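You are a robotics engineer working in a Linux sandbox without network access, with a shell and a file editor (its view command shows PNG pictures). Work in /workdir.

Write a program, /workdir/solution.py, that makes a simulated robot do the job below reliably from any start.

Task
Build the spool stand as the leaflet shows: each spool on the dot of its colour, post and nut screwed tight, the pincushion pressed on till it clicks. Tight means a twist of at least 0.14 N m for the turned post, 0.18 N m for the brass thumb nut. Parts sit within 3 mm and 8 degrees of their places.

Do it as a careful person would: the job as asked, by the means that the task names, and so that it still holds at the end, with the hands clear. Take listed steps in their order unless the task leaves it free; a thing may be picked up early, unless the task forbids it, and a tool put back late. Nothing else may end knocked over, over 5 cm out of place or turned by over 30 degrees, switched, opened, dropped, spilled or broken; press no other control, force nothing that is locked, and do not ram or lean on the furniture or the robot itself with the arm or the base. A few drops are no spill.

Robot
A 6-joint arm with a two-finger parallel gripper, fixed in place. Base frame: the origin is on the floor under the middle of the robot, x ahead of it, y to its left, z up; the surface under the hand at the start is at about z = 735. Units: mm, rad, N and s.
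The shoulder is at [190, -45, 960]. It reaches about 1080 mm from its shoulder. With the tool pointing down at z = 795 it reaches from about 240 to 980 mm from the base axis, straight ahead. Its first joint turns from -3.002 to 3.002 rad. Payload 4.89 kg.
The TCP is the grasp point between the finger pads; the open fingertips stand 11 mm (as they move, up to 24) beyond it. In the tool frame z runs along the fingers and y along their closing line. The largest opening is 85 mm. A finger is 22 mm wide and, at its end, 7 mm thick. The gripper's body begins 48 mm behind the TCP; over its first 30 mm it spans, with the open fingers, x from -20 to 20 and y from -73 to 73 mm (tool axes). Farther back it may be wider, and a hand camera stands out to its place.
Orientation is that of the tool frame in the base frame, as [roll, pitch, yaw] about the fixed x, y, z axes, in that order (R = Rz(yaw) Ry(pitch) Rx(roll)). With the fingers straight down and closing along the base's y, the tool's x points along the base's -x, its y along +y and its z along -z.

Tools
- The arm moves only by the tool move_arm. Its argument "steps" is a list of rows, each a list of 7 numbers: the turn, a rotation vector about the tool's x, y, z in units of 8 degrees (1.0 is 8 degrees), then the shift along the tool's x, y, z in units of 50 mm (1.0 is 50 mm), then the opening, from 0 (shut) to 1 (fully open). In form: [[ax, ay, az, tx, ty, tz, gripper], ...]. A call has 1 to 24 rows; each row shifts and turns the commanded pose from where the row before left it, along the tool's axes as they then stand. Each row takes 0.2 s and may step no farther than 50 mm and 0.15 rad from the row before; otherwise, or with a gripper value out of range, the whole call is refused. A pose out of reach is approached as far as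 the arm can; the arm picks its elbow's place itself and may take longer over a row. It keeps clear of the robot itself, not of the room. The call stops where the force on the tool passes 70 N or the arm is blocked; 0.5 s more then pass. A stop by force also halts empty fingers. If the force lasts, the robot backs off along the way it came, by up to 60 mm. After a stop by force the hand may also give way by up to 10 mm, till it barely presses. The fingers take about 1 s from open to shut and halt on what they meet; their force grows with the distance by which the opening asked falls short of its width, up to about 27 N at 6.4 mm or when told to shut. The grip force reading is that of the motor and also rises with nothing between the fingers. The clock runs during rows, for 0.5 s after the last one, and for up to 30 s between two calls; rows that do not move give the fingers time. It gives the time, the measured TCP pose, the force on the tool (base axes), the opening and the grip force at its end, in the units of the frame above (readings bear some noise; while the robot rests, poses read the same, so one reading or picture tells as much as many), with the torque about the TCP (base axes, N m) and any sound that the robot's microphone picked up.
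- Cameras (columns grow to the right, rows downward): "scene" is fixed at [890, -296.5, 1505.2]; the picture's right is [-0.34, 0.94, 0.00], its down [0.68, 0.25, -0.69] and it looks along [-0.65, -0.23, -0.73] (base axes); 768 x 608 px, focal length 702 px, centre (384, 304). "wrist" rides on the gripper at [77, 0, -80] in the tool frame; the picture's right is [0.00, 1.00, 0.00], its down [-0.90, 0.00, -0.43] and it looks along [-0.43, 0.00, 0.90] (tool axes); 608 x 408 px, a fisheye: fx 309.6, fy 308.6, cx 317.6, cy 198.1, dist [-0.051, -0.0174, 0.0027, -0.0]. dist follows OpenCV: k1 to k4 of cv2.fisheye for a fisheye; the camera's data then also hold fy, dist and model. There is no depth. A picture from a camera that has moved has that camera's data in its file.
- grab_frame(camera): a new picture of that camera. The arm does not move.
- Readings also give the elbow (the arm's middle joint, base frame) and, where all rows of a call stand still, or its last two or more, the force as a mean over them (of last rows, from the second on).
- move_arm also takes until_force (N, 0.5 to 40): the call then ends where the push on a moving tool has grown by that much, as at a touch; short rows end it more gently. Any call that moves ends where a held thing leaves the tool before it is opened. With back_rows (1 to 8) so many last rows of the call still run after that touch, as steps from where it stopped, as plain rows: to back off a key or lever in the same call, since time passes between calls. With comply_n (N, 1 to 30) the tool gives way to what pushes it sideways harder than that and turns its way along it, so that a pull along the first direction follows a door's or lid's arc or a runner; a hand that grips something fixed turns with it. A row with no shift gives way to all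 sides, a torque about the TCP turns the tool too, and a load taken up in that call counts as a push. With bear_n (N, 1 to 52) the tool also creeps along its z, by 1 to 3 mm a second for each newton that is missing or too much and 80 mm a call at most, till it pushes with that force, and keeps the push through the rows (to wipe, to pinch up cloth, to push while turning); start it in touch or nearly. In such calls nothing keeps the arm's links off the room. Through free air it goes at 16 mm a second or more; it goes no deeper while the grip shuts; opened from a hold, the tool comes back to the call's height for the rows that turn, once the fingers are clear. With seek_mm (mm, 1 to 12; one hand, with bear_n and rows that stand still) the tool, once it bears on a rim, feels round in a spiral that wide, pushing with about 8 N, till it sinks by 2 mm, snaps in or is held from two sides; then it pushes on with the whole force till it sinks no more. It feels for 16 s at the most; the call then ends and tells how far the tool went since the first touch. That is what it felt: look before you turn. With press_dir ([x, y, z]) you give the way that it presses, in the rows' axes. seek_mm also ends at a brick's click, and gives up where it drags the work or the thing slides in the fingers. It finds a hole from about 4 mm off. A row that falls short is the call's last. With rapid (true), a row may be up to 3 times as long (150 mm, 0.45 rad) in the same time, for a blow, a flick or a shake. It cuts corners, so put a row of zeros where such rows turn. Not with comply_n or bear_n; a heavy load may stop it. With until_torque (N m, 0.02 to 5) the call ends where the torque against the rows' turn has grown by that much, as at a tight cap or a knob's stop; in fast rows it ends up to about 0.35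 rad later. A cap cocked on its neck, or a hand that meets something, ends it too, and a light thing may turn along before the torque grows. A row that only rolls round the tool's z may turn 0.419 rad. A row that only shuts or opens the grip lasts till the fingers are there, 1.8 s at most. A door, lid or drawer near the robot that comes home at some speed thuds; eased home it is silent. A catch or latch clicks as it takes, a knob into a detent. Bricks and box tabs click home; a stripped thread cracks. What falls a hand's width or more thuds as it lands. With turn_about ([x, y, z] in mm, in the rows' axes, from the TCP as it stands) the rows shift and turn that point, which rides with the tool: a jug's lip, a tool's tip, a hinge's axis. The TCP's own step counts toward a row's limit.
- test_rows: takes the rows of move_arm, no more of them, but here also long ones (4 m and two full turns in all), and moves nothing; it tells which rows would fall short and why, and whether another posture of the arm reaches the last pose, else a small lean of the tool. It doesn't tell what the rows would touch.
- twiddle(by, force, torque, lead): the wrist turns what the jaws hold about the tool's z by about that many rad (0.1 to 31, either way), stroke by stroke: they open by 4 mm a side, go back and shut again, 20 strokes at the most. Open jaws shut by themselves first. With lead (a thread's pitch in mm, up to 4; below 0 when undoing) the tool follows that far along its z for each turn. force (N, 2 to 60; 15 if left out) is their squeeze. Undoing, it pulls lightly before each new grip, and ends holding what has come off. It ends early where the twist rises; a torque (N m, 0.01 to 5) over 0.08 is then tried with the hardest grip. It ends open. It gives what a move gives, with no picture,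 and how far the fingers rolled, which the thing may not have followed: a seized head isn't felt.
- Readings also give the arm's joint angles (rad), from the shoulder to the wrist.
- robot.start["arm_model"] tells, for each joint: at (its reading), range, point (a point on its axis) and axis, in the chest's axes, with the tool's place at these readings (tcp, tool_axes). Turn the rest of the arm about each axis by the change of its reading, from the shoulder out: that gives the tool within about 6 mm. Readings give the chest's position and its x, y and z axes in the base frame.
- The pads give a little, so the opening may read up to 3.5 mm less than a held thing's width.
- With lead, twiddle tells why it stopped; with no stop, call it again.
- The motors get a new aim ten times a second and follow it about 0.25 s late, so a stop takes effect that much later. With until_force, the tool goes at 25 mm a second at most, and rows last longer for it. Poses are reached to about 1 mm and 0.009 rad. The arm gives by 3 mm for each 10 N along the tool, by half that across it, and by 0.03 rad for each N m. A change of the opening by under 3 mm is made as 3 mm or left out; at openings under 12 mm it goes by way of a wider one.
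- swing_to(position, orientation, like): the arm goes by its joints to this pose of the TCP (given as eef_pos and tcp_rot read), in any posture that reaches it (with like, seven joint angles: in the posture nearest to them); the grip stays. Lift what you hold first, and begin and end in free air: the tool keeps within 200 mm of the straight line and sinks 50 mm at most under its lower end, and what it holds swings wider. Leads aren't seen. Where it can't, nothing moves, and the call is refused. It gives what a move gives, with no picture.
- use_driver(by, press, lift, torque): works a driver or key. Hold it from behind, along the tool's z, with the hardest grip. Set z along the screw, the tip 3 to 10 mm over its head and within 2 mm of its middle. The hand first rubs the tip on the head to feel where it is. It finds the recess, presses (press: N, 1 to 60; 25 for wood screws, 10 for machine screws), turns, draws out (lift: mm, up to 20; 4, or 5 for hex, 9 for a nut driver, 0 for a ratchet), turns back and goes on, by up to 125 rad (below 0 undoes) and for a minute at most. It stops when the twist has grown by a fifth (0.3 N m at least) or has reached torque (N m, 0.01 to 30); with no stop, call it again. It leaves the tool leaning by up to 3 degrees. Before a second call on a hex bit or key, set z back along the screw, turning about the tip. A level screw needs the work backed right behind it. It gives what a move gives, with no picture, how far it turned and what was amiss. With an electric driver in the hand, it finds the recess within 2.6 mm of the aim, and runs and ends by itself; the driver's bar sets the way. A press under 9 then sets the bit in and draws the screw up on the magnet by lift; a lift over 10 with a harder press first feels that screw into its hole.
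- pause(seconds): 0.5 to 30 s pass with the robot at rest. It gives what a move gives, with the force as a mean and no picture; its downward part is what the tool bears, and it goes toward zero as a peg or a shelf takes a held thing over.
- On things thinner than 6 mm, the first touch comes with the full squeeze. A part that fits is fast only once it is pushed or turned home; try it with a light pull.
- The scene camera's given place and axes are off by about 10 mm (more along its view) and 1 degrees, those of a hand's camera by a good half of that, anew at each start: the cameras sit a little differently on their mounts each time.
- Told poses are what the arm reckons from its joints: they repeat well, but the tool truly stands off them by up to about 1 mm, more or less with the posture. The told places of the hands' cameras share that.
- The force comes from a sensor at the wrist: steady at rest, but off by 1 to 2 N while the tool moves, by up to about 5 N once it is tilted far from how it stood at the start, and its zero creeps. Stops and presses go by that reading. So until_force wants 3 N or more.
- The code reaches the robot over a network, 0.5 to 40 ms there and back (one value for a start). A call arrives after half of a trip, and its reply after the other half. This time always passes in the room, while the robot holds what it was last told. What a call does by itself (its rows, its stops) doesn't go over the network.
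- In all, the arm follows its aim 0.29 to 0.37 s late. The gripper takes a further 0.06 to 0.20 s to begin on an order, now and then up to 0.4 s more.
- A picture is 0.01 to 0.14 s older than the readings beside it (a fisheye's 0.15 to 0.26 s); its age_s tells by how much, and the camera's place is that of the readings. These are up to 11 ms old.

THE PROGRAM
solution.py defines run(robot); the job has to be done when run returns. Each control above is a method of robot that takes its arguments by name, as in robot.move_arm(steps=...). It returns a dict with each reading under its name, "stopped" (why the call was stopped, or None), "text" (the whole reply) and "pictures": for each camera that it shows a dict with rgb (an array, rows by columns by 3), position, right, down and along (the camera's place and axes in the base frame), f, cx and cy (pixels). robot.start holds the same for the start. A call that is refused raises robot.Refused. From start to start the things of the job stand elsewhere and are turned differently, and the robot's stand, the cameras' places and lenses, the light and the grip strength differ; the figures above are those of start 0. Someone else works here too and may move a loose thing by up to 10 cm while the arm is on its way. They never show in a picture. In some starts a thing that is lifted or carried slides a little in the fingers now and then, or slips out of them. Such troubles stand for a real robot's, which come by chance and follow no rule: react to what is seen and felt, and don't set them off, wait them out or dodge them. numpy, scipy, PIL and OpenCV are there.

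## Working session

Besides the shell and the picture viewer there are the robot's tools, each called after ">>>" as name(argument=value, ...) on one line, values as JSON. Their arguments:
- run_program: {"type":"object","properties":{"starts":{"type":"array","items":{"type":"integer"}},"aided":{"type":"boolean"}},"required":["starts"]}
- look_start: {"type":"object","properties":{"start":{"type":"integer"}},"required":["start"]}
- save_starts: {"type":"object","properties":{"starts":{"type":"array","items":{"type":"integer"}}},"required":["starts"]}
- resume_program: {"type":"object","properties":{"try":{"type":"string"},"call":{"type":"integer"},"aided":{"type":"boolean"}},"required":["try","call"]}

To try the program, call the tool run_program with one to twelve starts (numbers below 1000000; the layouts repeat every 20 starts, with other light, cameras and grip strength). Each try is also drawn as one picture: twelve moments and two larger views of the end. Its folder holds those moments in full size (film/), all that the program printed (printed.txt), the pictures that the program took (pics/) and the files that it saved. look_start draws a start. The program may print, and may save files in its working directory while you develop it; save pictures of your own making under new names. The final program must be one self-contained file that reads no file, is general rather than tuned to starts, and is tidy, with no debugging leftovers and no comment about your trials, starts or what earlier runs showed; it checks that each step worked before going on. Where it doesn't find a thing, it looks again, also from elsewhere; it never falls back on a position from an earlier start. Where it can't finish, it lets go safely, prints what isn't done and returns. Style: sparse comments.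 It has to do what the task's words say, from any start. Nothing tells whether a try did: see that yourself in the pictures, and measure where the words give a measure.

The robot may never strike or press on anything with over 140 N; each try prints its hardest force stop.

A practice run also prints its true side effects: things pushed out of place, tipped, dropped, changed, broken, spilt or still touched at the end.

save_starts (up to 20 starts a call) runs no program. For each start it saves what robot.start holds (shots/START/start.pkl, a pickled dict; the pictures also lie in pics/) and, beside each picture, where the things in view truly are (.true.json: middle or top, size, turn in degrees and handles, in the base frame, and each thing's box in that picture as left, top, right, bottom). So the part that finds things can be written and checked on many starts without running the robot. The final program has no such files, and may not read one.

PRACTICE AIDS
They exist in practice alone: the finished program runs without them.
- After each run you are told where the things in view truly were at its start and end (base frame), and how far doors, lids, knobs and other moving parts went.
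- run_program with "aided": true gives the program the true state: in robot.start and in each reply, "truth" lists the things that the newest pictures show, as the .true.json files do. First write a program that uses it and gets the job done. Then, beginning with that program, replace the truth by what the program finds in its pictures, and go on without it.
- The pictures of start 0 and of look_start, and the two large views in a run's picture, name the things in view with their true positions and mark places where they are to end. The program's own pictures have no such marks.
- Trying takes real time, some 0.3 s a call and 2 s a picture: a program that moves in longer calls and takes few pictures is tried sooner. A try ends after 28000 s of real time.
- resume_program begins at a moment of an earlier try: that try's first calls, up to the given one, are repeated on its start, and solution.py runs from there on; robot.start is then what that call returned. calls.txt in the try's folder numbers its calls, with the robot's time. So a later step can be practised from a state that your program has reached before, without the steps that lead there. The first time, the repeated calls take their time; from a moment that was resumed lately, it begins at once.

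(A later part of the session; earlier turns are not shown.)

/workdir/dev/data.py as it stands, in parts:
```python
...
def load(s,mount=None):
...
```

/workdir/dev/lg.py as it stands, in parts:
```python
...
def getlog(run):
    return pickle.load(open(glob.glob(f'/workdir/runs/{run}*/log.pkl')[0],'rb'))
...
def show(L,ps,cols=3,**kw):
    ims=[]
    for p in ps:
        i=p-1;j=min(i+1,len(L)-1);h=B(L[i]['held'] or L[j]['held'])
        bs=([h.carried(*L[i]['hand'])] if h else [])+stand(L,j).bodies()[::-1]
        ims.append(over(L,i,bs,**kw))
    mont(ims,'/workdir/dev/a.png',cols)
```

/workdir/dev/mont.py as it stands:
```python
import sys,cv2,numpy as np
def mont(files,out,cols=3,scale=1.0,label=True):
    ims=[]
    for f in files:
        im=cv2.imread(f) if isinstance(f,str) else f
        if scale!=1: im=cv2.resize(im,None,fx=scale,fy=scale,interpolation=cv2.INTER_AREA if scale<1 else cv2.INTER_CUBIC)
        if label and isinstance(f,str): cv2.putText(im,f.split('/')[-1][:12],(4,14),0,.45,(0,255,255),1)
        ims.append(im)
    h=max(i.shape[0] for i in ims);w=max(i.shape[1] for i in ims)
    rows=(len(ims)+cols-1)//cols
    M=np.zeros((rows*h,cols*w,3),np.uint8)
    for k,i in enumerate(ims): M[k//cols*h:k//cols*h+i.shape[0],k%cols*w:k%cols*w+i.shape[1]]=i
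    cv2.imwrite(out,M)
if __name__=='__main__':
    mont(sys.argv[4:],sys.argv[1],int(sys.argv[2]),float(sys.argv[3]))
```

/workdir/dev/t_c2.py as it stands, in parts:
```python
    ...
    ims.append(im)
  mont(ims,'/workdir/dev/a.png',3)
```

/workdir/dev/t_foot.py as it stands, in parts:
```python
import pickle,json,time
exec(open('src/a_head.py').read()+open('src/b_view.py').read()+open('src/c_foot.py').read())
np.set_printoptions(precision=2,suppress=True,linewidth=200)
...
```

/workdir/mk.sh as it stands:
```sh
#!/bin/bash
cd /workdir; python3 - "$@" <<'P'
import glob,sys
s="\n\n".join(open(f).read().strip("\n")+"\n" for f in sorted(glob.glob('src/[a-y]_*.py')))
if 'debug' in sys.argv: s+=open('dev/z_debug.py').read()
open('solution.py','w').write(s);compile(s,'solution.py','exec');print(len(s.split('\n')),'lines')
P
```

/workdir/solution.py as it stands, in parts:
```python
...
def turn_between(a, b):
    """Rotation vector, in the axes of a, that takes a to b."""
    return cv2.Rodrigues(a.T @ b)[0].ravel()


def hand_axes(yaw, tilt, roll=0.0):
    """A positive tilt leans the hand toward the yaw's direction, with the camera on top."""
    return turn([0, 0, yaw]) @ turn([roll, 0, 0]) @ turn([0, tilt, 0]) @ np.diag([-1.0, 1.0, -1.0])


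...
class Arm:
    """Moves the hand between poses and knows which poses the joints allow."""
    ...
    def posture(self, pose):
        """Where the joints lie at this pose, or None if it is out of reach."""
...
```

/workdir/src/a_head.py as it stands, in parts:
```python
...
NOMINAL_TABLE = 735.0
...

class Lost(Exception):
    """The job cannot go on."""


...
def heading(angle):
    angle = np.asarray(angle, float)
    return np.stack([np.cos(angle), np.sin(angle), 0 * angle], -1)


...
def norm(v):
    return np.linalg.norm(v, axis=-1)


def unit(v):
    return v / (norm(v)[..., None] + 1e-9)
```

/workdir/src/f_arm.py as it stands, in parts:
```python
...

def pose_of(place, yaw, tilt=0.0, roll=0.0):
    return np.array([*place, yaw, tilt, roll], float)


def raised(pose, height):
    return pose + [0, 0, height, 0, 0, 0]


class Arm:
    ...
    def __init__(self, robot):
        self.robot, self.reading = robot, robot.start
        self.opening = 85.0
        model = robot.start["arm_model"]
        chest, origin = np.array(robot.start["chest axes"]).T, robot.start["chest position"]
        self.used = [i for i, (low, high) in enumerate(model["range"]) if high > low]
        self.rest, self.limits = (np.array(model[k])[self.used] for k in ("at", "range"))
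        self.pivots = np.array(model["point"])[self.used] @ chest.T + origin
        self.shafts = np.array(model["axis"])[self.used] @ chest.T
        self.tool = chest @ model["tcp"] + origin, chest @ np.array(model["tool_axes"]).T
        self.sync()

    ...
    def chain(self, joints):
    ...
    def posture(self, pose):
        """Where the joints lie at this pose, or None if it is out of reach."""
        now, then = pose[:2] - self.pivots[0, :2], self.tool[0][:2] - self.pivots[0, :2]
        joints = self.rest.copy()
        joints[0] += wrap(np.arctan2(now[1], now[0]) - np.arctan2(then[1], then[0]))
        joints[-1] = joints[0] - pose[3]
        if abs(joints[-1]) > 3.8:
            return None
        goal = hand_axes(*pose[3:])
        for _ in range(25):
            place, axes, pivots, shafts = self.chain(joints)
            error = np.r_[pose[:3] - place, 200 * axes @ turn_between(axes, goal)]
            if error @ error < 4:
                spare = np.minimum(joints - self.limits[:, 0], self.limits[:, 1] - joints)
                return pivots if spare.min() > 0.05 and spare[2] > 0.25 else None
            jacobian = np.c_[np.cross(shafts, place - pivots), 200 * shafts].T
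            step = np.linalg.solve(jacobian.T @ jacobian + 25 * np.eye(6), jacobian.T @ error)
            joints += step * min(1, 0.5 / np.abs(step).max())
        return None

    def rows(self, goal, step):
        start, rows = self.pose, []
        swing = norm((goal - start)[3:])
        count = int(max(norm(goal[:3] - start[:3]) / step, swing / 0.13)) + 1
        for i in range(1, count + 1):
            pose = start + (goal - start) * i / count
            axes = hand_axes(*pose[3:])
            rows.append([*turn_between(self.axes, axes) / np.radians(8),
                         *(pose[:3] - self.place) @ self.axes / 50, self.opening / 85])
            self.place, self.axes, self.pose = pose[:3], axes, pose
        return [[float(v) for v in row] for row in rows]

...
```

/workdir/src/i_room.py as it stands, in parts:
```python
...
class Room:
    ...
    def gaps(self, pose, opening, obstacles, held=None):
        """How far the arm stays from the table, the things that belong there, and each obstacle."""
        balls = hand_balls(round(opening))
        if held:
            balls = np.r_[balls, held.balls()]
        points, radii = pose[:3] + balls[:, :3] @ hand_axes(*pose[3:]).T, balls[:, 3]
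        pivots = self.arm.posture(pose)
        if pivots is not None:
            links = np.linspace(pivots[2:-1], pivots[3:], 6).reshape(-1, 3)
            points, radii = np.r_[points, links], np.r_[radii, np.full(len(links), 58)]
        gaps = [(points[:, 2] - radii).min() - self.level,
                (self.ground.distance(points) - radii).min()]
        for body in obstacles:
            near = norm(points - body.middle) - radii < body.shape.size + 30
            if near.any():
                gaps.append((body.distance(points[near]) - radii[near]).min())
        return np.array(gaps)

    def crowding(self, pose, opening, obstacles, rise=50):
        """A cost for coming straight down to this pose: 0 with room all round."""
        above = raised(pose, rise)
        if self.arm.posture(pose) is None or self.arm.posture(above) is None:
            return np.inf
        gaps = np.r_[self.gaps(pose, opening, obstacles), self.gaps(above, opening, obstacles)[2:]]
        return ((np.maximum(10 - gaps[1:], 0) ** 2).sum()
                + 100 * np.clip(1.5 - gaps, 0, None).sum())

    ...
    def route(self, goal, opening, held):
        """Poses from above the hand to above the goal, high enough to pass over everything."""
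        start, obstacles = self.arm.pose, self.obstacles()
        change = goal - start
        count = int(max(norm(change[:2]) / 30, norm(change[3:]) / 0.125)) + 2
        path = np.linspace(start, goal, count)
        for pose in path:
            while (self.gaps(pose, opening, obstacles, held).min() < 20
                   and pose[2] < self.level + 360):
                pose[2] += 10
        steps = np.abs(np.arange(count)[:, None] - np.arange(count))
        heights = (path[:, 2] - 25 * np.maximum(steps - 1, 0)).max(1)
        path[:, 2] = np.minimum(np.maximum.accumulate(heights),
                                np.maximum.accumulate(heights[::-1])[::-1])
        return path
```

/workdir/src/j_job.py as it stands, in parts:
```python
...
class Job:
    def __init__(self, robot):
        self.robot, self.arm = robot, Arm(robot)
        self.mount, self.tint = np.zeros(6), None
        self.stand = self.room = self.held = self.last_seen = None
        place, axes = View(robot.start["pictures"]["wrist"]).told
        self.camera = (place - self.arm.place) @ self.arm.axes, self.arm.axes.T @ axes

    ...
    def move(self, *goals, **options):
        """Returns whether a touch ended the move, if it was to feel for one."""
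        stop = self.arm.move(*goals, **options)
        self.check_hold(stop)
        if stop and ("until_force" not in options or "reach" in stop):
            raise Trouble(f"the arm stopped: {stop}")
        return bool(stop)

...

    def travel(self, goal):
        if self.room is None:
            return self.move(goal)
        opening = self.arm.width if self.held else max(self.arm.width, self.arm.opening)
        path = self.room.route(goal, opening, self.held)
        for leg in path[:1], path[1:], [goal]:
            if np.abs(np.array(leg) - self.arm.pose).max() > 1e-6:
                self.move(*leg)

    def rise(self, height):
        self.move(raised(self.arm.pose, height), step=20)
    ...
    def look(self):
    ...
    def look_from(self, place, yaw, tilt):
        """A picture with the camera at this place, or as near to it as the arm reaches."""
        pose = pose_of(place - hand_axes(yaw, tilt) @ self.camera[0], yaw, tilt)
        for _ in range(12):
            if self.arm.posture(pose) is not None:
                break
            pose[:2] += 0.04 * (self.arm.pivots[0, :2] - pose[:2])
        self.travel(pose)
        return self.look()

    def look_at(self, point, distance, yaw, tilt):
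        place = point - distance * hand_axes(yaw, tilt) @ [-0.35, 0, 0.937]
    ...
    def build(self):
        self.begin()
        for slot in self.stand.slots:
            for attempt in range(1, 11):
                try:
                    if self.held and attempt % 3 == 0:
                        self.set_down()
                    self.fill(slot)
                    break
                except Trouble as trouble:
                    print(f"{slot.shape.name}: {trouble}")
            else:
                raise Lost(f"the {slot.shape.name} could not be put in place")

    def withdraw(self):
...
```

>>> resume_program(try="023_start0", call=49, aided=true)

```text
start 0: the program ran to its end; ended at 105 s after 3 calls; force stops 0; side effects: none; picture: runs/024_start0/film.png
truly, at the start (base frame, mm): red wooden spool middle [479.0, -517.0, 755.0], turned 24.0 degrees; orange wooden spool middle [318.0, -690.0, 755.0], turned 39.0 degrees; yellow wooden spool middle [494.0, -411.0, 755.0], turned 90.0 degrees; green wooden spool middle [466.0, -464.0, 755.0], turned 6.0 degrees; blue wooden spool middle [566.0, -421.0, 755.0], turned 162.0 degrees; purple wooden spool middle [497.0, -671.0, 755.0], turned 86.0 degrees; upper tier middle [159.0, -562.0, 747.0], turned -177.0 degrees; wound steel bobbin middle [613.0, -647.0, 741.0], turned 156.0 degrees; wound steel bobbin middle [412.0, -356.0, 741.0], turned -22.0 degrees; wound steel bobbin middle [240.0, -439.0, 741.0], turned -104.0 degrees; wound steel bobbin middle [537.0, -493.0, 741.0], turned 101.0 degrees; china thimble middle [187.0, -644.0, 747.0], turned 92.0 degrees; turned post middle [41.0, -641.0, 750.0], turned -29.0 degrees; brass thumb nut middle [304.0, -366.0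, 749.0], turned 32.0 degrees; pincushion top middle [153.0, -380.0, 754.0], turned -91.0 degrees; grooved post middle [-15.0, -520.0, 806.0], turned 180.0 degrees
truly, at the end (base frame, mm): red wooden spool middle [479.0, -517.0, 755.0], turned 24.0 degrees; orange wooden spool middle [318.0, -690.0, 755.0], turned 39.0 degrees; yellow wooden spool middle [494.0, -411.0, 755.0], turned 90.0 degrees; green wooden spool middle [466.0, -464.0, 755.0], turned 6.0 degrees; blue wooden spool middle [566.0, -421.0, 755.0], turned 162.0 degrees; purple wooden spool middle [497.0, -671.0, 755.0], turned 86.0 degrees; upper tier middle [159.0, -562.0, 747.0], turned -177.0 degrees; wound steel bobbin middle [613.0, -647.0, 741.0], turned 156.0 degrees; wound steel bobbin middle [412.0, -356.0, 741.0], turned -22.0 degrees; wound steel bobbin middle [240.0, -439.0, 741.0], turned -104.0 degrees; wound steel bobbin middle [537.0, -493.0, 741.0], turned 101.0 degrees; china thimble middle [187.0, -644.0, 747.0], turned 92.0 degrees; turned post middle [93.0, -450.0, 750.0], turned -136.0 degrees; brass thumb nut middle [304.0, -366.0, 749.0], turned 32.0 degrees; pincushion top middle [153.0, -380.0, 754.0], turned -91.0 degrees; grooved post middle [-15.0, -520.0, 806.0], turned 180.0 degrees
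0, -464.0, 755.0], 'size': [30.0, 29.0, 40.0], 'yaw': 6.0, 'tilt': 0, 'foot_top_z': [735.0, 775.0]}, {'name': 'blue wooden spool', 'centre': [566.0, -421.0, 755.0], 'size': [30.0, 29.0, 40.0], 'yaw': 162.0, 'tilt': 0, 'foot_top_z': [735.0, 775.0]}, {'name': 'purple wooden spool', 'centre': [497.0, -671.0, 755.0], 'size': [30.0, 29.0, 40.0], 'yaw': 86.0, 'tilt': 0, 'foot_top_z': [735.0, 775.0]}, {'name': 'upper tier', 'centre': [159.0, -562.0, 747.0], 'size': [110.0, 110.0, 25.0], 'yaw': -177.0, 'tilt': 0, 'foot_top_z': [735.0, 760.0]}, {'name': 'wound steel bobbin', 'centre': [613.0, -647.0, 741.0], 'size': [21.0, 20.0, 12.0], 'yaw': 156.0, 'tilt': 0, 'foot_top_z': [735.0, 747.0]}, {'name': 'wound steel bobbin', 'centre': [412.0, -356.0, 741.0], 'size': [21.0, 20.0, 12.0], 'yaw': -22.0, 'tilt': 0, 'foot_top_z': [735.0, 747.0]}, {'name': 'wound steel bobbin', 'centre': [240.0, -439.0, 741.0], 'size': [21.0, 20.0, 12.0], 'yaw': -104.0, 'tilt': 0, 'foot_top_z': [735.0, 747.0]}, {'name': 'wound steel bobbin', 'centre': [537.0, -493.0, 741.0], 'size': [21.0, 20.0, 12.0], 'yaw': 101.0, 'tilt': 0, 'foot_top_z': [735.0, 747.0]}, {'name': 'china thimble', 'centre': [187.0, -644.0, 747.0], 'size': [18.0, 18.0, 24.0], 'yaw': 92.0, 'tilt': 0, 'foot_top_z': [735.0, 758.0]}, {'name': 'turned post', 'centre': [93.0, -450.0, 750.0], 'size': [32.0, 30.0, 121.0], 'yaw': -136.0, 'tilt': 90, 'foot_top_z': [728.0, 772.0]}, {'name': 'brass thumb nut', 'centre': [304.0, -366.0, 749.0], 'size': [28.0, 28.0, 46.0], 'yaw': 32.0, 'tilt': 90, 'foot_top_z': [735.0, 763.0]}, {'name': 'pincushion top', 'centre': [153.0, -380.0, 754.0], 'size': [48.0, 48.0, 39.0], 'yaw': -91.0, 'tilt': 0, 'foot_top_z': [735.0, 774.0]}, {'name': 'grooved post', 'centre': [-15.0, -520.0, 806.0], 'size': [18.0, 18.0, 126.0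], 'yaw': 180.0, 'tilt': 0, 'foot_top_z': [743.0, 869.0]}], 'pictures': {}}
[101s p0] REACH time_s: 104.9 | eef_pos: [99.2, -465.0, 839.2] | tcp_rot: [-3.142, -0.434, 0.605] | force: [-0.3, 0.0, 0.5] | torque: [0.0, -0.02, -0.05] | gripper_width: 41.4 | grasp_force: 0.0 | joint angles: [-1.915, 0.312, 0.0, 2.021, 1.972, 1.323, 0.576] | elbow: [23.1, -124.9, 1364.9] | out of reach, approached as far as the arm can: row 15 (row 15: the arm would meet the robot's body; short by 1.0 mm and 0.07 rad) | joints al [-1.915, 0.312, 0.0, 2.021, 1.972, 1.323, 0.576] [  84.6  -451.1   841.99   -3.93    0.79    0.  ]
the arm stopped: out of reach [  99.2  -465.    839.2    -2.54    0.43    0.  ]
cpu 4
```

```bash
cd /workdir && cut -c1-700 runs/024_start0/printed.txt | head -40; ls runs/024_start0/film; python3 -c "
import pickle;s=pickle.load(open('shots/0/start.pkl','rb'));print(s['arm_model']);print([k for k in s])"
```

```text
[ 118.6  -482.6   821.6    -0.78   -0.01   -0.  ] [-1.731, 0.284, 0.0, 2.178, 2.47, 1.566, -0.948] [[-2.97  2.97]
 [-1.66  1.95]
 [ 0.03  2.86]
 [-1.15  4.76]
 [-2.97  2.97]
 [-3.05  3.05]]
6.28677402980788 [  84.6  -451.1   761.6    -3.93    0.79    0.  ] 44.6
[[ 118.6  -482.6   821.6    -0.78   -0.01   -0.  ]
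 [ 117.29 -481.39  821.6    -0.9     0.02   -0.  ]
 [ 115.98 -480.18  821.6    -1.03    0.05   -0.  ]
 [ 114.68 -478.97  821.6    -1.15    0.08   -0.  ]
 [ 113.37 -477.75  821.6    -1.27    0.11   -0.  ]
 [ 112.06 -476.54  821.6    -1.39    0.15   -0.  ]
 [ 110.75 -475.33  821.6    -1.51    0.18   -0.  ]
 [ 109.45 -474.12  821.6    -1.63    0.21   -0.  ]
 [ 108.14 -472.91  821.6    -1.75    0.24   -0.  ]
 [ 106.83 -471.7   821.6    -1.87    0.27   -0.  ]
 [ 105.52 -470.49  829.49   -1.99    0.3    -0.  ]
 [ 104.22 -469.27  829.49   -2.11    0.33   -0.  ]
 [ 102.91 -468.06  829.49   -2.23    0.36   -0.  ]
 [ 101.6  -466.85  838.91   -2.36    0.39   -0.  ]
 [ 100.29 -465.64  838.91   -2.48    0.42   -0.  ]
 [  98.99 -464.43  838.91   -2.6     0.45   -0.  ]
 [  97.68 -463.22  848.33   -2.72    0.48   -0.  ]
 [  96.37 -462.01  848.33   -2.84    0.51   -0.  ]
 [  95.06 -460.79  848.33   -2.96    0.54   -0.  ]
 [  93.76 -459.58  848.33   -3.08    0.57   -0.  ]
 [  92.45 -458.37  857.56   -3.2     0.6    -0.  ]
 [  91.14 -457.16  867.37   -3.32    0.63   -0.  ]
 [  89.83 -455.95  877.18   -3.44    0.66   -0.  ]
 [  88.52 -454.74  877.18   -3.56    0.69   -0.  ]
 [  87.22 -453.52  877.18   -3.69    0.72   -0.  ]
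 [  85.91 -452.31  866.99   -3.81    0.75   -0.  ]
 [  84.6  -451.1   841.99   -3.93    0.79    0.  ]]
29
{'stopped': None, 'text': "would fall short: row 16, 17, 18, 19, 20, 21, 22, 23, 24 (row 16: the arm would meet the robot's body; short by 1.0 mm and 0.07 rad; no clear posture reaches the last pose from here; it does with the tool turned by [0.209, 0.471, 0.0] rad about the base axes)", 'would fall short': "row 16, 17, 18, 19, 20, 21, 22, 23, 24 (row 16: the arm would meet the robot's body; short by 1.0 mm and 0.07 rad; no clear posture reaches the last pose from here; it does with the tool turned by [0.209, 0.471, 0.0] rad about the base axes)", 'truth': [{'name': 'red wooden spool', 'centre': [479.0, -517.0, 755.0], 'size': [30.0, 29.0, 40.0], 'yaw': 24.0, 'tilt': 0, 'foot_top_z': [735.0,
[101s p0] REACH time_s: 104.9 | eef_pos: [99.2, -465.0, 839.2] | tcp_rot: [-3.142, -0.434, 0.605] | force: [-0.3, 0.0, 0.5] | torque: [0.0, -0.02, -0.05] | gripper_width: 41.4 | grasp_force: 0.0 | joint angles: [-1.915, 0.312, 0.0, 2.021, 1.972, 1.323, 0.576] | elbow: [23.1, -124.9, 1364.9] | out of reach, approached as far as the arm can: row 15 (row 15: the arm would meet the robot's body; short by 1.0 mm and 0.07 rad) | joints al [-1.915, 0.312, 0.0, 2.021, 1.972, 1.323, 0.576] [  84.6  -451.1   841.99   -3.93    0.79    0.  ]
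the arm stopped: out of reach [  99.2  -465.    839.2    -2.54    0.43    0.  ]
cpu 4
00_0s.png
01_6s.png
02_11s.png
03_23s.png
04_28s.png
05_33s.png
06_40s.png
07_74s.png
08_82s.png
09_94s.png
10_101s.png
11_105s.png
{'at': [-1.90223, 0.08639, 0.0, 1.74323, 1.82928, 1.58057, -1.9059], 'range': [[-2.96706, 2.96706], [-1.65806, 1.95477], [0.0, 0.0], [0.03491, 2.86234], [-1.15192, 4.76475], [-2.96706, 2.96706], [-3.05433, 3.05433]], 'point': [[60.0, 0.0, 0.0], [190.5, -44.9, 0.0], [190.5, -44.9, 0.0], [54.7, -37.0, 423.4], [-68.6, -395.3, 323.1], [51.5, -436.6, 323.1], [18.1, -530.8, 223.0]], 'axis': [[0.0, 0.0, 1.0], [0.9456, -0.3253, 0.0], [0.0, 0.0, 0.0], [0.9456, -0.3253, 0.0], [-0.9456, 0.3253, 0.0], [0.3253, 0.9456, 0.0005], [-0.009, 0.0036, -1.0]], 'slides': [False, False, False, False, False, False, False], 'tcp': [16.8, -530.3, 81.0], 'tool_axes': [[-1.0, -0.0037, 0.009], [-0.0036, 1.0, 0.0036], [-0.009, 0.0036, -1.0]]}
['stopped', 'text', 'time_s', 'eef_pos', 'tcp_rot', 'force', 'torque', 'gripper_width', 'grasp_force', 'joint angles', 'elbow', 'chest position', 'chest axes', 'pictures', 'arm_model']
```

View /workdir/runs/024_start0/film.png

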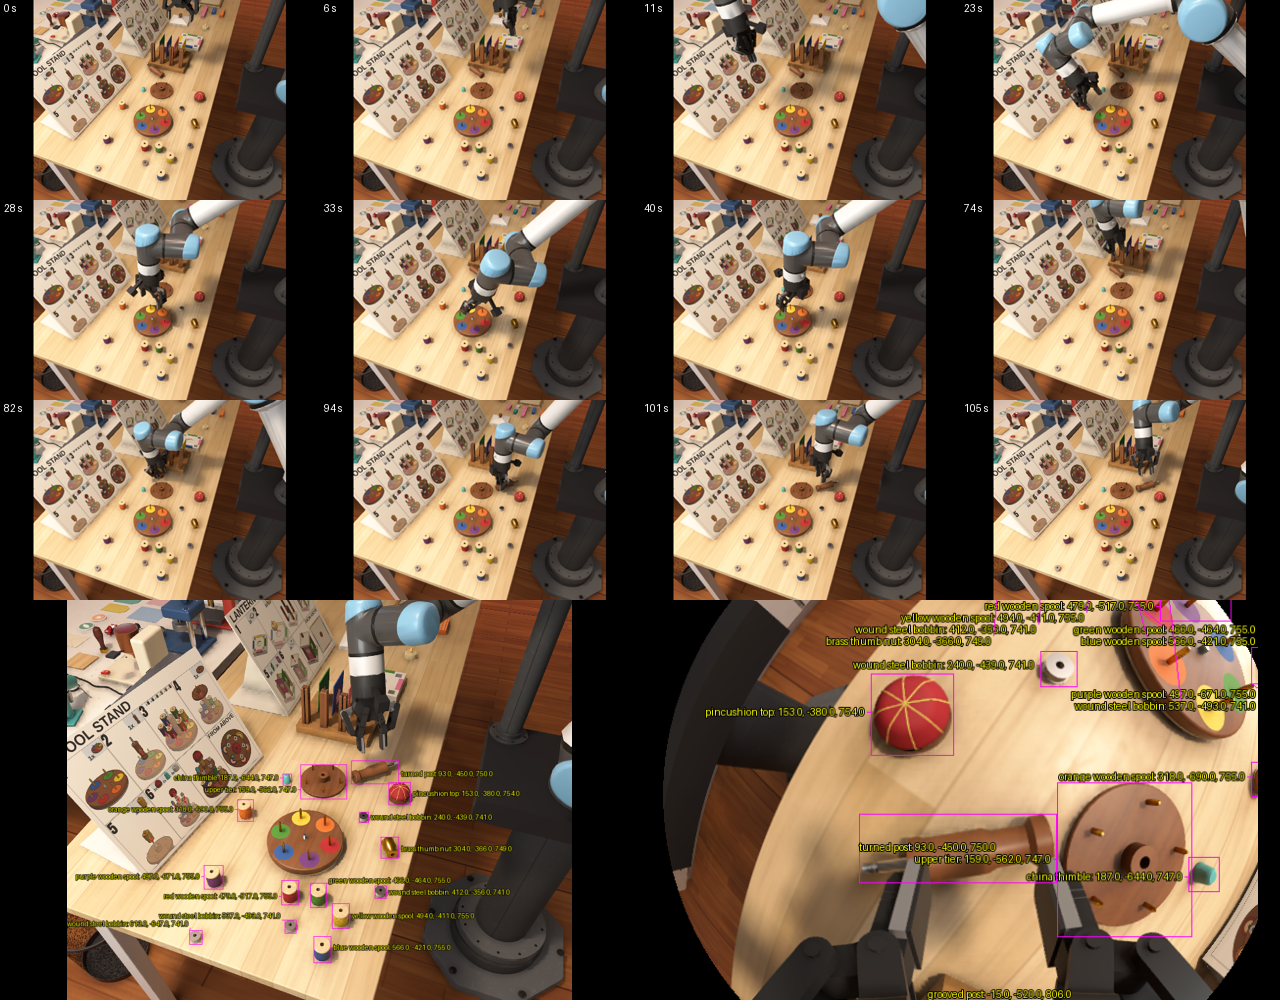

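```bash
cd /workdir && ./mk.sh >/dev/null && cat >> solution.py <<'E'
import pickle
def run(robot):
    arm=Arm(robot);rng=np.random.default_rng(1);out=[];home=arm.place,arm.axes,arm.pose
    while len(out)<350:
        pose=np.array([rng.uniform(-80,450),rng.uniform(-750,-280),rng.uniform(760,1080),rng.uniform(-4.4,2),rng.choice([0,.3,-.3,.8,-.8,.8,1.]),0])
        if len(out)>250: pose[0]=rng.uniform(400,800)
        P=arm.posture(pose)
        if P is None: continue
        rows=[]
        for g in [np.array([400,-520,950,pose[3]/2,0,0]),np.array([400,-520,950,pose[3],pose[4],0]),pose]:
            ax=hand_axes(*g[3:]);rows.append([float(v) for v in [*turn_between(arm.axes,ax)/np.radians(8),*(g[:3]-arm.place)@arm.axes/50,1]]);arm.place,arm.axes=g[:3],ax
        arm.place,arm.axes,arm.pose=home
        r=robot.test_rows(steps=rows);out.append((pose,P,r['text']))
    pickle.dump(out,open('reach.pkl','wb'));print(sum('short' in o[2] and 'would fall' in o[2] for o in out),out[0][2],list(r))
E
```

```text
(no output)
```

>>> run_program(starts=[0,13], aided=true)

```text
start 0: the program ran to its end; ended at 2 s after 350 calls; force stops 0; side effects: none; picture: runs/025_start0/film.png
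truly, at the start (base frame, mm): red wooden spool middle [479.0, -517.0, 755.0], turned 24.0 degrees; orange wooden spool middle [318.0, -690.0, 755.0], turned 39.0 degrees; yellow wooden spool middle [494.0, -411.0, 755.0], turned 90.0 degrees; green wooden spool middle [466.0, -464.0, 755.0], turned 6.0 degrees; blue wooden spool middle [566.0, -421.0, 755.0], turned 162.0 degrees; purple wooden spool middle [497.0, -671.0, 755.0], turned 86.0 degrees; upper tier middle [159.0, -562.0, 747.0], turned -177.0 degrees; wound steel bobbin middle [613.0, -647.0, 741.0], turned 156.0 degrees; wound steel bobbin middle [412.0, -356.0, 741.0], turned -22.0 degrees; wound steel bobbin middle [240.0, -439.0, 741.0], turned -104.0 degrees; wound steel bobbin middle [537.0, -493.0, 741.0], turned 101.0 degrees; china thimble middle [187.0, -644.0, 747.0], turned 92.0 degrees; turned post middle [41.0, -641.0, 750.0], turned -29.0 degrees; brass thumb nut middle [304.0, -366.0, 749.0], turned 32.0 degrees; pincushion top middle [153.0, -380.0, 754.0], turned -91.0 degrees; grooved post middle [-15.0, -520.0, 806.0], turned 180.0 degrees
truly, at the end (base frame, mm): red wooden spool middle [479.0, -517.0, 755.0], turned 24.0 degrees; orange wooden spool middle [318.0, -690.0, 755.0], turned 39.0 degrees; yellow wooden spool middle [494.0, -411.0, 755.0], turned 90.0 degrees; green wooden spool middle [466.0, -464.0, 755.0], turned 6.0 degrees; blue wooden spool middle [566.0, -421.0, 755.0], turned 162.0 degrees; purple wooden spool middle [497.0, -671.0, 755.0], turned 86.0 degrees; upper tier middle [159.0, -562.0, 747.0], turned -177.0 degrees; wound steel bobbin middle [613.0, -647.0, 741.0], turned 156.0 degrees; wound steel bobbin middle [412.0, -356.0, 741.0], turned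 -22.0 degrees; wound steel bobbin middle [240.0, -439.0, 741.0], turned -104.0 degrees; wound steel bobbin middle [537.0, -493.0, 741.0], turned 101.0 degrees; china thimble middle [187.0, -644.0, 747.0], turned 92.0 degrees; turned post middle [41.0, -641.0, 750.0], turned -29.0 degrees; brass thumb nut middle [304.0, -366.0, 749.0], turned 32.0 degrees; pincushion top middle [153.0, -380.0, 754.0], turned -91.0 degrees; grooved post middle [-15.0, -520.0, 806.0], turned 180.0 degrees
48 every row is in reach ['stopped', 'text', 'every row is in reach', 'truth', 'pictures']

start 13: the program ran to its end; ended at 11 s after 350 calls; force stops 0; side effects: none; picture: runs/025_start13/film.png
truly, at the start (base frame, mm): red wooden spool middle [594.0, -543.0, 755.0], turned 70.0 degrees; orange wooden spool middle [418.0, -693.0, 755.0], turned 47.0 degrees; yellow wooden spool middle [442.0, -426.0, 755.0], turned 10.0 degrees; green wooden spool middle [540.0, -484.0, 755.0], turned -39.0 degrees; blue wooden spool middle [651.0, -540.0, 755.0], turned 12.0 degrees; purple wooden spool middle [644.0, -684.0, 755.0], turned -147.0 degrees; upper tier middle [182.0, -559.0, 747.0], turned -81.0 degrees; wound steel bobbin middle [666.0, -459.0, 741.0], turned -150.0 degrees; wound steel bobbin middle [521.0, -713.0, 741.0], turned -176.0 degrees; wound steel bobbin middle [618.0, -610.0, 741.0], turned 138.0 degrees; wound steel bobbin middle [523.0, -619.0, 741.0], turned -125.0 degrees; china thimble middle [296.0, -655.0, 747.0], turned 134.0 degrees; turned post middle [147.0, -706.0, 750.0], turned -47.0 degrees; brass thumb nut middle [30.0, -460.0, 749.0], turned 163.0 degrees; pincushion top middle [217.0, -417.0, 754.0], turned 107.0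 degrees; stand foot middle [400.0, -535.0, 763.0], turned 180.0 degrees
truly, at the end (base frame, mm): red wooden spool middle [594.0, -543.0, 755.0], turned 70.0 degrees; orange wooden spool middle [418.0, -693.0, 755.0], turned 47.0 degrees; yellow wooden spool middle [442.0, -426.0, 755.0], turned 10.0 degrees; green wooden spool middle [540.0, -484.0, 755.0], turned -39.0 degrees; blue wooden spool middle [651.0, -540.0, 755.0], turned 12.0 degrees; purple wooden spool middle [644.0, -684.0, 755.0], turned -147.0 degrees; upper tier middle [182.0, -559.0, 747.0], turned -81.0 degrees; wound steel bobbin middle [666.0, -459.0, 741.0], turned -150.0 degrees; wound steel bobbin middle [521.0, -713.0, 741.0], turned -176.0 degrees; wound steel bobbin middle [618.0, -610.0, 741.0], turned 138.0 degrees; wound steel bobbin middle [523.0, -619.0, 741.0], turned -125.0 degrees; china thimble middle [296.0, -655.0, 747.0], turned 134.0 degrees; turned post middle [147.0, -706.0, 750.0], turned -47.0 degrees; brass thumb nut middle [30.0, -460.0, 749.0], turned 163.0 degrees; pincushion top middle [217.0, -417.0, 754.0], turned 107.0 degrees; stand foot middle [400.0, -535.0, 763.0], turned 180.0 degrees
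50 every row is in reach ['stopped', 'text', 'every row is in reach', 'truth', 'pictures']
```

```bash
cd /workdir && cat > dev/t_reach.py <<'E'
from data import *
import re,collections
np.set_printoptions(precision=1,suppress=True,linewidth=200)
for s in (0,13):
    R=pickle.load(open(f'runs/025_start{s}/reach.pkl','rb'))
    why=[re.sub(r'row \d+: ','',(re.findall(r'\((.*?);',t)+['ok'])[0]) for p,P,t in R];print(collections.Counter(why))
    bad=np.array([w!='ok' for w in why]);E=np.array([P[2] for p,P,t in R]);PP=np.array([P for p,P,t in R])
    best=[]
    links=np.linspace(PP[:,1:-1],PP[:,2:],8).transpose(1,0,2,3).reshape(len(R),-1,3)
    for cx in range(-200,60,10):
        for cy in range(-100,100,10):
            for top in (1200,1300,1400,1600):
                d=np.sqrt((links[...,0]-cx)**2+(links[...,1]-cy)**2+np.maximum(links[...,2]-top,0)**2).min(1)
                for r in range(60,260,5): best.append((((d<r)!=bad).sum(),cx,cy,top,r))
    best.sort();print(best[:5]);_,cx,cy,top,r=best[0]
    d=np.sqrt((links[...,0]-cx)**2+(links[...,1]-cy)**2+np.maximum(links[...,2]-top,0)**2).min(1)
    for i in np.where((d<r)!=bad)[0]: print(bad[i],round(d[i]),R[i][0],E[i],R[i][2][:150])
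    up=np.array([p[4]==0 for p,P,t in R]);print('upright bad',[R[i][0][:3] for i in np.where(bad&up)[0]])
E
python3 dev/t_reach.py
```

```text
Counter({'ok': 302, "the arm would meet the robot's body": 46, 'joint 6 at its end (1 is at the shoulder)': 2})
[(np.int64(10), -200, -80, 1400, 225), (np.int64(10), -200, -80, 1600, 225), (np.int64(10), -180, -100, 1300, 200), (np.int64(10), -180, -90, 1300, 205), (np.int64(10), -170, -100, 1400, 190)]
False 221 [ 190.  -509.9 1001.    -3.5    0.8    0. ] [  64.3   -8.3 1385.1] every row is in reach
False 212 [  50.1 -388.8  827.7    0.9   -0.3    0. ] [  37.6  -67.2 1379.3] every row is in reach
True 245 [  32.  -685.2 1074.8   -4.4    0.     0. ] [  24.4 -177.2 1344.9] would fall short: row 2, 3 (row 2: joint 6 at its end (1 is at the shoulder); short by 2.0 mm and 0.105 rad; another posture of the arm reaches the la
True 257 [ 111.4 -489.7 1056.3   -4.4   -0.3    0. ] [  60.2  -63.9 1380.4] would fall short: row 2, 3 (row 2: joint 6 at its end (1 is at the shoulder); short by 2.0 mm and 0.122 rad; another posture of the arm reaches the la
False 222 [  -6.8 -550.6  931.2   -1.6    0.     0. ] [  30.5  -96.9 1373. ] every row is in reach
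False 208 [ 101.9 -283.1 1065.9   -3.9    0.3    0. ] [ 245.9  231.1 1264.8] every row is in reach
True 227 [ 208.  -456.4  946.2   -3.9    0.8    0. ] [  74.4   19.9 1384.5] would fall short: row 3 (row 3: the arm would meet the robot's body; short by 15.0 mm and 0.0 rad; no clear posture reaches the last pose from here; i
False 225 [ 165.7 -530.8  978.2   -2.9    0.8    0. ] [  25.9 -115.9 1367.7] every row is in reach
True 232 [ 115.7 -361.3 1065.     0.9   -0.3    0. ] [  94.1   84.7 1375.3] would fall short: row 3 (row 3: the arm would meet the robot's body; short by 3.0 mm and 0.0 rad; no clear posture reaches the last pose from here; it
False 213 [ -68.9 -303.9  965.1   -1.3    1.     0. ] [  31.   -83.5 1375.9] every row is in reach
upright bad [array([ -30.7, -297.3, 1001.1]), array([  32. , -685.2, 1074.8]), array([ -37.6, -622.3,  944.4]), array([   6. , -411.5,  886.2]), array([   2.8, -292.8, 1052.2]), array([ -59.3, -687.2, 1017.9]), array([ -55.3, -303.1,  826.6])]
Counter({'ok': 300, "the arm would meet the robot's body": 48, 'joint 6 at its end (1 is at the shoulder)': 2})
[(np.int64(13), -200, -100, 1400, 205), (np.int64(13), -200, -100, 1600, 205), (np.int64(14), -200, -80, 1400, 220), (np.int64(14), -200, -80, 1600, 220), (np.int64(14), -200, -70, 1400, 225)]
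True 211 [  27.8 -626.7 1000.1   -2.6    0.8    0. ] [ -43.1 -241.3 1294.3] would fall short: row 3 (row 3: the arm would meet the robot's body; short by 11.0 mm and 0.0 rad; another posture of the arm reaches the last pose)
False 204 [  50.1 -388.8  827.7    0.9   -0.3    0. ] [  37.6  -67.3 1379.1] every row is in reach
True 237 [  32.  -685.2 1074.8   -4.4    0.     0. ] [  24.3 -177.5 1344.5] would fall short: row 2, 3 (row 2: joint 6 at its end (1 is at the shoulder); short by 2.0 mm and 0.105 rad; another posture of the arm reaches the la
True 215 [ -37.6 -622.3  944.4    0.8    0.     0. ] [   8.5 -152.2 1353.5] would fall short: row 3 (row 3: the arm would meet the robot's body; short by 34.0 mm and 0.0 rad; no clear posture reaches the last pose from here; i
True 216 [  24.3 -635.6  918.1   -1.1   -0.3    0. ] [  15.7 -139.1 1359.2] would fall short: row 3 (row 3: the arm would meet the robot's body; short by 20.0 mm and 0.0 rad; no clear posture reaches the last pose from here; i
True 255 [ 111.4 -489.7 1056.3   -4.4   -0.3    0. ] [  60.2  -63.9 1380.2] would fall short: row 2, 3 (row 2: joint 6 at its end (1 is at the shoulder); short by 2.0 mm and 0.122 rad; another posture of the arm reaches the la
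True 279 [  59.9 -414.3 1068.6    0.5    1.     0. ] [  57.7   67.4 1379.6] would fall short: row 3 (row 3: the arm would meet the robot's body; short by 95.0 mm and 0.0 rad; another posture of the arm reaches the last pose)
True 395 [ 432.  -283.6  773.6    0.9    1.     0. ] [ 290.6 -120.4 1296.2] would fall short: row 3 (row 3: the arm would meet the robot's body; short by 267.0 mm and 0.0 rad; another posture of the arm reaches the last pose)
True 218 [ 224.7 -379.4  920.6   -3.     0.8    0. ] [  67.2   -0.9 1385. ] would fall short: row 3 (row 3: the arm would meet the robot's body; short by 4.0 mm and 0.0 rad; no clear posture reaches the last pose from here; it
True 220 [ 208.  -456.4  946.2   -3.9    0.8    0. ] [  74.5   20.1 1384.3] would fall short: row 3 (row 3: the arm would meet the robot's body; short by 14.0 mm and 0.0 rad; no clear posture reaches the last pose from here; i
True 237 [ -74.9 -596.3 1058.     0.7    1.     0. ] [  44.3  -96.2 1373.7] would fall short: row 3 (row 3: the arm would meet the robot's body; short by 385.0 mm and 0.0 rad; another posture of the arm reaches the last pose)
True 212 [ 170.6 -479.2  876.3   -3.     0.8    0. ] [  19.5 -119.5 1365.8] would fall short: row 3 (row 3: the arm would meet the robot's body; short by 12.0 mm and 0.0 rad; no clear posture reaches the last pose from here; i
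True 384 [ 693.1 -302.   804.3    0.9    1.     0. ] [ 388.5 -115.6 1203.8] would fall short: row 3 (row 3: the arm would meet the robot's body; short by 363.0 mm and 0.0 rad; another posture of the arm reaches the last pose)
upright bad [array([ -30.7, -297.3, 1001.1]), array([  32. , -685.2, 1074.8]), array([ -37.6, -622.3,  944.4]), array([   6. , -411.5,  886.2]), array([   2.8, -292.8, 1052.2]), array([ -55.3, -303.1,  826.6])]
```

```bash
cd /workdir && cat > dev/t_reach2.py <<'E'
from data import *
ims=[]
for s in (0,13):
    R=pickle.load(open(f'runs/025_start{s}/reach.pkl','rb'));im=np.full((600,600,3),255,np.uint8)
    for g in range(-200,400,100):
        cv2.line(im,(g+200,0),(g+200,600),(220,)*3);cv2.line(im,(0,200-g),(600,200-g),(220,)*3);cv2.putText(im,str(g),(g+200,595),0,.4,(0,0,0));cv2.putText(im,str(-g),(0,200+g),0,.4,(0,0,0))
    for p,P,t in R:
        col=(0,160,0) if 'every' in t else (0,0,255) if 'body' in t else (255,0,0)
        cv2.circle(im,(int(P[2][0]+200),int(200-P[2][1])),3,col,-1)
    ims.append(im)
mont(ims,'/workdir/dev/a.png',2)
E
python3 dev/t_reach2.py
```

```text
(no output)
```

View /workdir/dev/a.png

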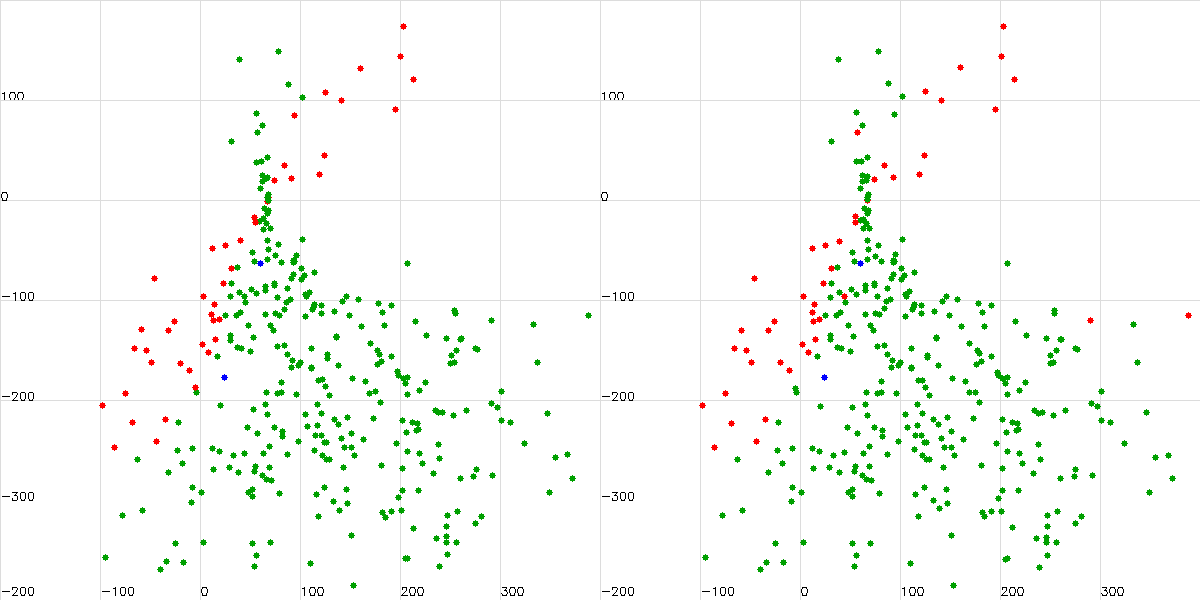

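```bash
cd /workdir && cat > dev/t_reach3.py <<'E'
from data import *
np.set_printoptions(precision=2,suppress=True,linewidth=200)
R=sum([pickle.load(open(f'runs/025_start{s}/reach.pkl','rb')) for s in (0,13)],[])
J=[];bad=[]
for p,P,t in R:
    if 'joint 6' in t: continue
    d=P[1]-P[0];j1=np.arctan2(d[1],d[0])-np.arctan2(-44.9,130.5)-1.902
    out=(P[2]-P[0])@heading(j1)
    J.append((j1,np.arcsin(out/425)));bad.append('body' in t)
J=np.array(J);bad=np.array(bad)
for lo in np.arange(-1,1.2,.1):
    m=(J[:,1]>lo)&(J[:,1]<=lo+.1)
    print('%.1f'%lo,'bad',np.unique(J[m&bad,0].round(2))[::-1][:4],'good',np.unique(J[m&~bad,0].round(2))[:4])
E
python3 dev/t_reach3.py
```

```text
-1.0 bad [] good []
-0.9 bad [] good []
-0.8 bad [] good [-2.22]
-0.7 bad [] good []
-0.6 bad [-2.23] good []
-0.5 bad [-2.18 -2.31 -2.44] good []
-0.4 bad [-2.06 -2.18 -2.2  -2.51] good [-1.65 -1.37]
-0.3 bad [-1.88 -2.06] good [-1.9  -1.88 -1.76 -1.75]
-0.2 bad [-1.43 -2.45 -2.63] good [-1.57 -1.51 -1.43 -1.01]
-0.1 bad [-1.9  -1.92 -2.01 -2.03] good [-1.84 -1.68 -1.59 -1.52]
-0.0 bad [-2.07 -2.26] good [-1.95 -1.91 -1.77 -1.68]
0.1 bad [-2.06 -2.18 -2.34 -2.44] good [-1.99 -1.84 -1.77 -1.56]
0.2 bad [-1.81 -2.03 -2.04 -2.06] good [-1.98 -1.94 -1.92 -1.87]
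0.3 bad [-1.93 -1.94 -1.95 -1.99] good [-1.88 -1.84 -1.83 -1.77]
0.4 bad [-1.94 -2.   -2.06 -2.2 ] good [-1.94 -1.93 -1.58 -1.52]
0.5 bad [-2.01 -2.21] good [-1.95 -1.8  -1.66 -1.64]
0.6 bad [-0.51 -2.   -2.12 -2.25] good [-1.92 -1.91 -1.86 -1.79]
0.7 bad [-2.13] good [-2.04 -1.92 -1.88 -1.82]
0.8 bad [] good [-1.95 -1.82 -1.41 -1.36]
0.9 bad [-0.36] good [-2.   -1.83 -1.76 -1.61]
1.0 bad [] good [-1.84 -1.8  -1.61 -1.6 ]
1.1 bad [] good [-2.   -1.85 -1.2  -1.11]
```

```bash
cd /workdir && python3 - <<'E'
p='src/a_head.py';s=open(p).read()
s=s.replace('''class Lost(Exception):''','''class OutOfReach(Trouble):
    """The arm fell short of a pose."""


class Lost(Exception):''')
open(p,'w').write(s)

p='src/f_arm.py';s=open(p).read()
s=s.replace('''def pose_of(''','''EASY = np.array([400.0, -450.0])  # the arm reaches here however the hand is turned


def pose_of(''',1)
s=s.replace('''        self.opening = 85.0
''','''        self.opening, self.barred = 85.0, []
''')
s=s.replace('''        """Where the joints lie at this pose, or None if it is out of reach."""
''','''        """The joint angles at this pose, or None if it is out of reach."""
        if any(norm(pose[:2] - other[:2]) < 25 and norm(pose[3:] - other[3:]) < 0.1
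               for other in self.barred):
            return None
''')
s=s.replace('''                return pivots if spare.min()''','''                return joints if spare.min()''')
s=s.replace('''    def rows(self''','''    def strain(self, pose):
        """A cost that grows as the arm swings toward the robot's mast; infinite out of reach."""
        joints = self.posture(pose)
        past = np.inf if joints is None else -1.86 - joints[0] - 0.4 * max(joints[1] - 0.4, 0)
        return 1500 * max(past, 0) if past < 0.14 else np.inf

    def nearest(self, pose, strain=0.0):
        """The pose, drawn in as far as is needed to reach it."""
        pose = pose.copy()
        while self.strain(pose) > strain and norm(EASY - pose[:2]) > 10:
            pose[:2] += 8 * unit(EASY - pose[:2])
        return pose

    def rows(self''')
open(p,'w').write(s)

p='src/i_room.py';s=open(p).read()
s=s.replace('''        pivots = self.arm.posture(pose)
        if pivots is not None:
''','''        joints = self.arm.posture(pose)
        if joints is not None:
            pivots = self.arm.chain(joints)[2]
''')
s=s.replace('''        if self.arm.posture(pose) is None or self.arm.posture(above) is None:
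            return np.inf
''','''        strain = max(self.arm.strain(pose), self.arm.strain(above))
        if strain == np.inf:
            return strain
''')
s=s.replace('''        return ((np.maximum(10 - gaps[1:], 0) ** 2).sum()
''','''        return (strain + (np.maximum(10 - gaps[1:], 0) ** 2).sum()
''')
a=s.index('        path = np.linspace(start, goal, count)')
s=s[:a]+'''        strain = min(max(self.arm.strain(start), self.arm.strain(goal)), 200) + 10
        path = np.linspace(start, goal, count)
        for pose in path:
            pose[:] = self.arm.nearest(pose, strain)
            while (self.gaps(pose, opening, obstacles, held).min() < 20
                   and pose[2] < self.level + 360):
                pose[:] = self.arm.nearest(raised(pose, 10), strain)
        steps = np.abs(np.arange(count)[:, None] - np.arange(count))
        heights = (path[:, 2] - 25 * np.maximum(steps - 1, 0)).max(1)
        path[:, 2] = np.minimum(np.maximum.accumulate(heights),
                                np.maximum.accumulate(heights[::-1])[::-1])
        return [self.arm.nearest(pose, strain) for pose in path]
'''
open(p,'w').write(s)

p='src/j_job.py';s=open(p).read()
s=s.replace('''        if stop and ("until_force" not in options or "reach" in stop):
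            raise''','''        if stop == "out of reach":
            self.unreached = np.array(goals[-1])
            raise OutOfReach("the arm did not reach")
        if stop and "until_force" not in options:
            raise''')
s=s.replace('''self.held = self.last_seen = None''','''self.held = self.last_seen = self.unreached = None''')
s=s.replace('''    def travel(self, goal):
        if self.room is None:''','''    def travel(self, goal):
        try:
            self.fly(goal)
        except OutOfReach:
            for pose in self.arm.pose, goal:
                self.fly(pose_of([*EASY, NOMINAL_TABLE + 280], np.clip(pose[3], -3.9, 1.6), pose[4]))
            self.fly(goal)

    def fly(self, goal):
        if self.room is None:''')
a=s.index("        pose = pose_of(place - hand_axes(yaw, tilt) @ self.camera[0], yaw, tilt)");b=s.index("        return self.look()\n\n    def look_at")
s=s[:a]+'''        place = place - hand_axes(yaw, tilt) @ self.camera[0]
        self.travel(self.arm.nearest(pose_of(place, yaw, tilt)))
'''+s[b:]
s=s.replace('''                    print(f"{slot.shape.name}: {trouble}")
''','''                    print(f"{slot.shape.name}: {trouble}")
                    if isinstance(trouble, OutOfReach):
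                        self.arm.barred.append(self.unreached)
''')
open(p,'w').write(s)
E
grep -E "p7[0-6]\]|p8[3-9]\]|p90\]" runs/023_start1/printed.txt | cut -c1-170; cd dev && python3 -c "
from lg import *
L=getlog('023_start1');show(L,[74,75,76,85,87,90],size=240)"
```

```text
[591s p70] STOCK pin(166,-481) nut_(332,-730) thi(95,-492) bob(474,-441) bob(519,-723) bob(416,-447) bob(710,-446) upp(257,-627)
[596s p71]  confirm upper tier 0.62 [ 257.  -627.1  746.7] d [0.1 0.1 0. ]  err[ 1.  -1.1 -0.3] tilt0
[603s p72] TAKE upper tier w 23.2 0.45 held [-0.2 -0.6 34.2] tilt -0.00 pose [ 0.3 -0.  -0. ]
[608s p73]   track free 0.49 [-0.3 -0.   0.3] 0deg slid 0.49 0.1   err[ 0.7 -0.9 -0.7] tilt0
[608s p73]   stand True 0.73 [ 449.8 -585.9  757.5] d [-0.4  0.2 -0.7] red 89.9 tw 0.0
[612s p74]   track free 0.49 [-0.1 -0.   0.3] 0deg slid 0.49 0.2   err[ 0.2 -0.9 -1.5] tilt0
[612s p74]   stand True 0.64 [ 450.1 -585.7  758.1] d [0.4 0.2 0.6] red 90.0 tw 0.0
[624s p75]   track free 0.16 [0.7 0.  1.9] 5deg slid 0.17 6.6 CHANGED  err[ 0.4 -1.1 -8. ] tilt0
[624s p75]  depth 41.7 of 35.3 F [-1.6, 1.0, 2.8] off [ 0.5  0.2 -6.4]
[627s p76]   stand True 0.62 [ 450.2 -586.2  757.9] d [ 0.  -0.6 -0.2] red 90.0 tw 0.0
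[627s p76]  seen True 0.42 [ 0. -0.  0.]  err[ 0.2 -1.2 -1.7] tilt0
[673s p83] TAKE nut w 27.2 0.55 held [14.8 -0.4 33.9] tilt -0.78 pose [-0.8  0.8  0. ]
[680s p84]   track free 0.54 [-1.5  0.   2.6] 1deg slid 0.49 0.3   err[ 0.6  0.1 -1. ] tilt0
[680s p84]   stand True 0.60 [ 449.5 -586.7  758. ] d [-0.  -0.6 -0.3] red 90.0 tw 1.4
[683s p85]   track free 0.56 [-0.4 -0.   0.6] 1deg slid 0.55 0.3   err[ 0.4  0.  -0.8] tilt0
[683s p85]   stand True 0.57 [ 449.4 -586.6  758.2] d [-0.1  0.1  0.2] red 90.0 tw 1.4
[688s p86]   track free 0.51 [-0.3  0.   0.6] 1deg slid 0.50 0.3   err[ 0.9 -0.3 -0.6] tilt0
[688s p86]  depth -0.5 of 3.8 F [-1.1, -1.6, 0.2] off [0.8 0.3 4.3]
[690s p87]   track free 0.57 [-0.4 -0.   0.7] 1deg slid 0.55 0.3   err[ 0.9 -0.6 -0.3] tilt0
[690s p87]   stand True 0.58 [ 449.6 -586.9  758.2] d [ 0.1 -0.3  0. ] red 90.0 tw 1.4
[694s p88]   track free 0.52 [-0.2 -0.   0.5] 4deg slid 0.53 0.2   err[ 0.5 -0.2 -0.6] tilt0
[694s p88]  depth -0.5 of 3.8 F [-1.3, -1.2, 0.0] off [ 1.2 -0.4  4.3]
[697s p89]   track free 0.56 [-0.4 -0.   0.6] 1deg slid 0.56 0.3   err[ 0.4  0.2 -0.7] tilt0
[697s p89]   stand True 0.58 [ 449.5 -586.6  758.1] d [-0.1  0.2 -0.1] red 90.0 tw 1.4
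[702s p90]   track free 0.49 [-0.3  0.   0.6] 0deg slid 0.48 0.2   err[ 0.7 -0.2 -1.1] tilt0
[702s p90]  depth 3.8 of 3.8 F [2.5, -1.4, 0.5] off [-1.2  0.7 -0. ]
```

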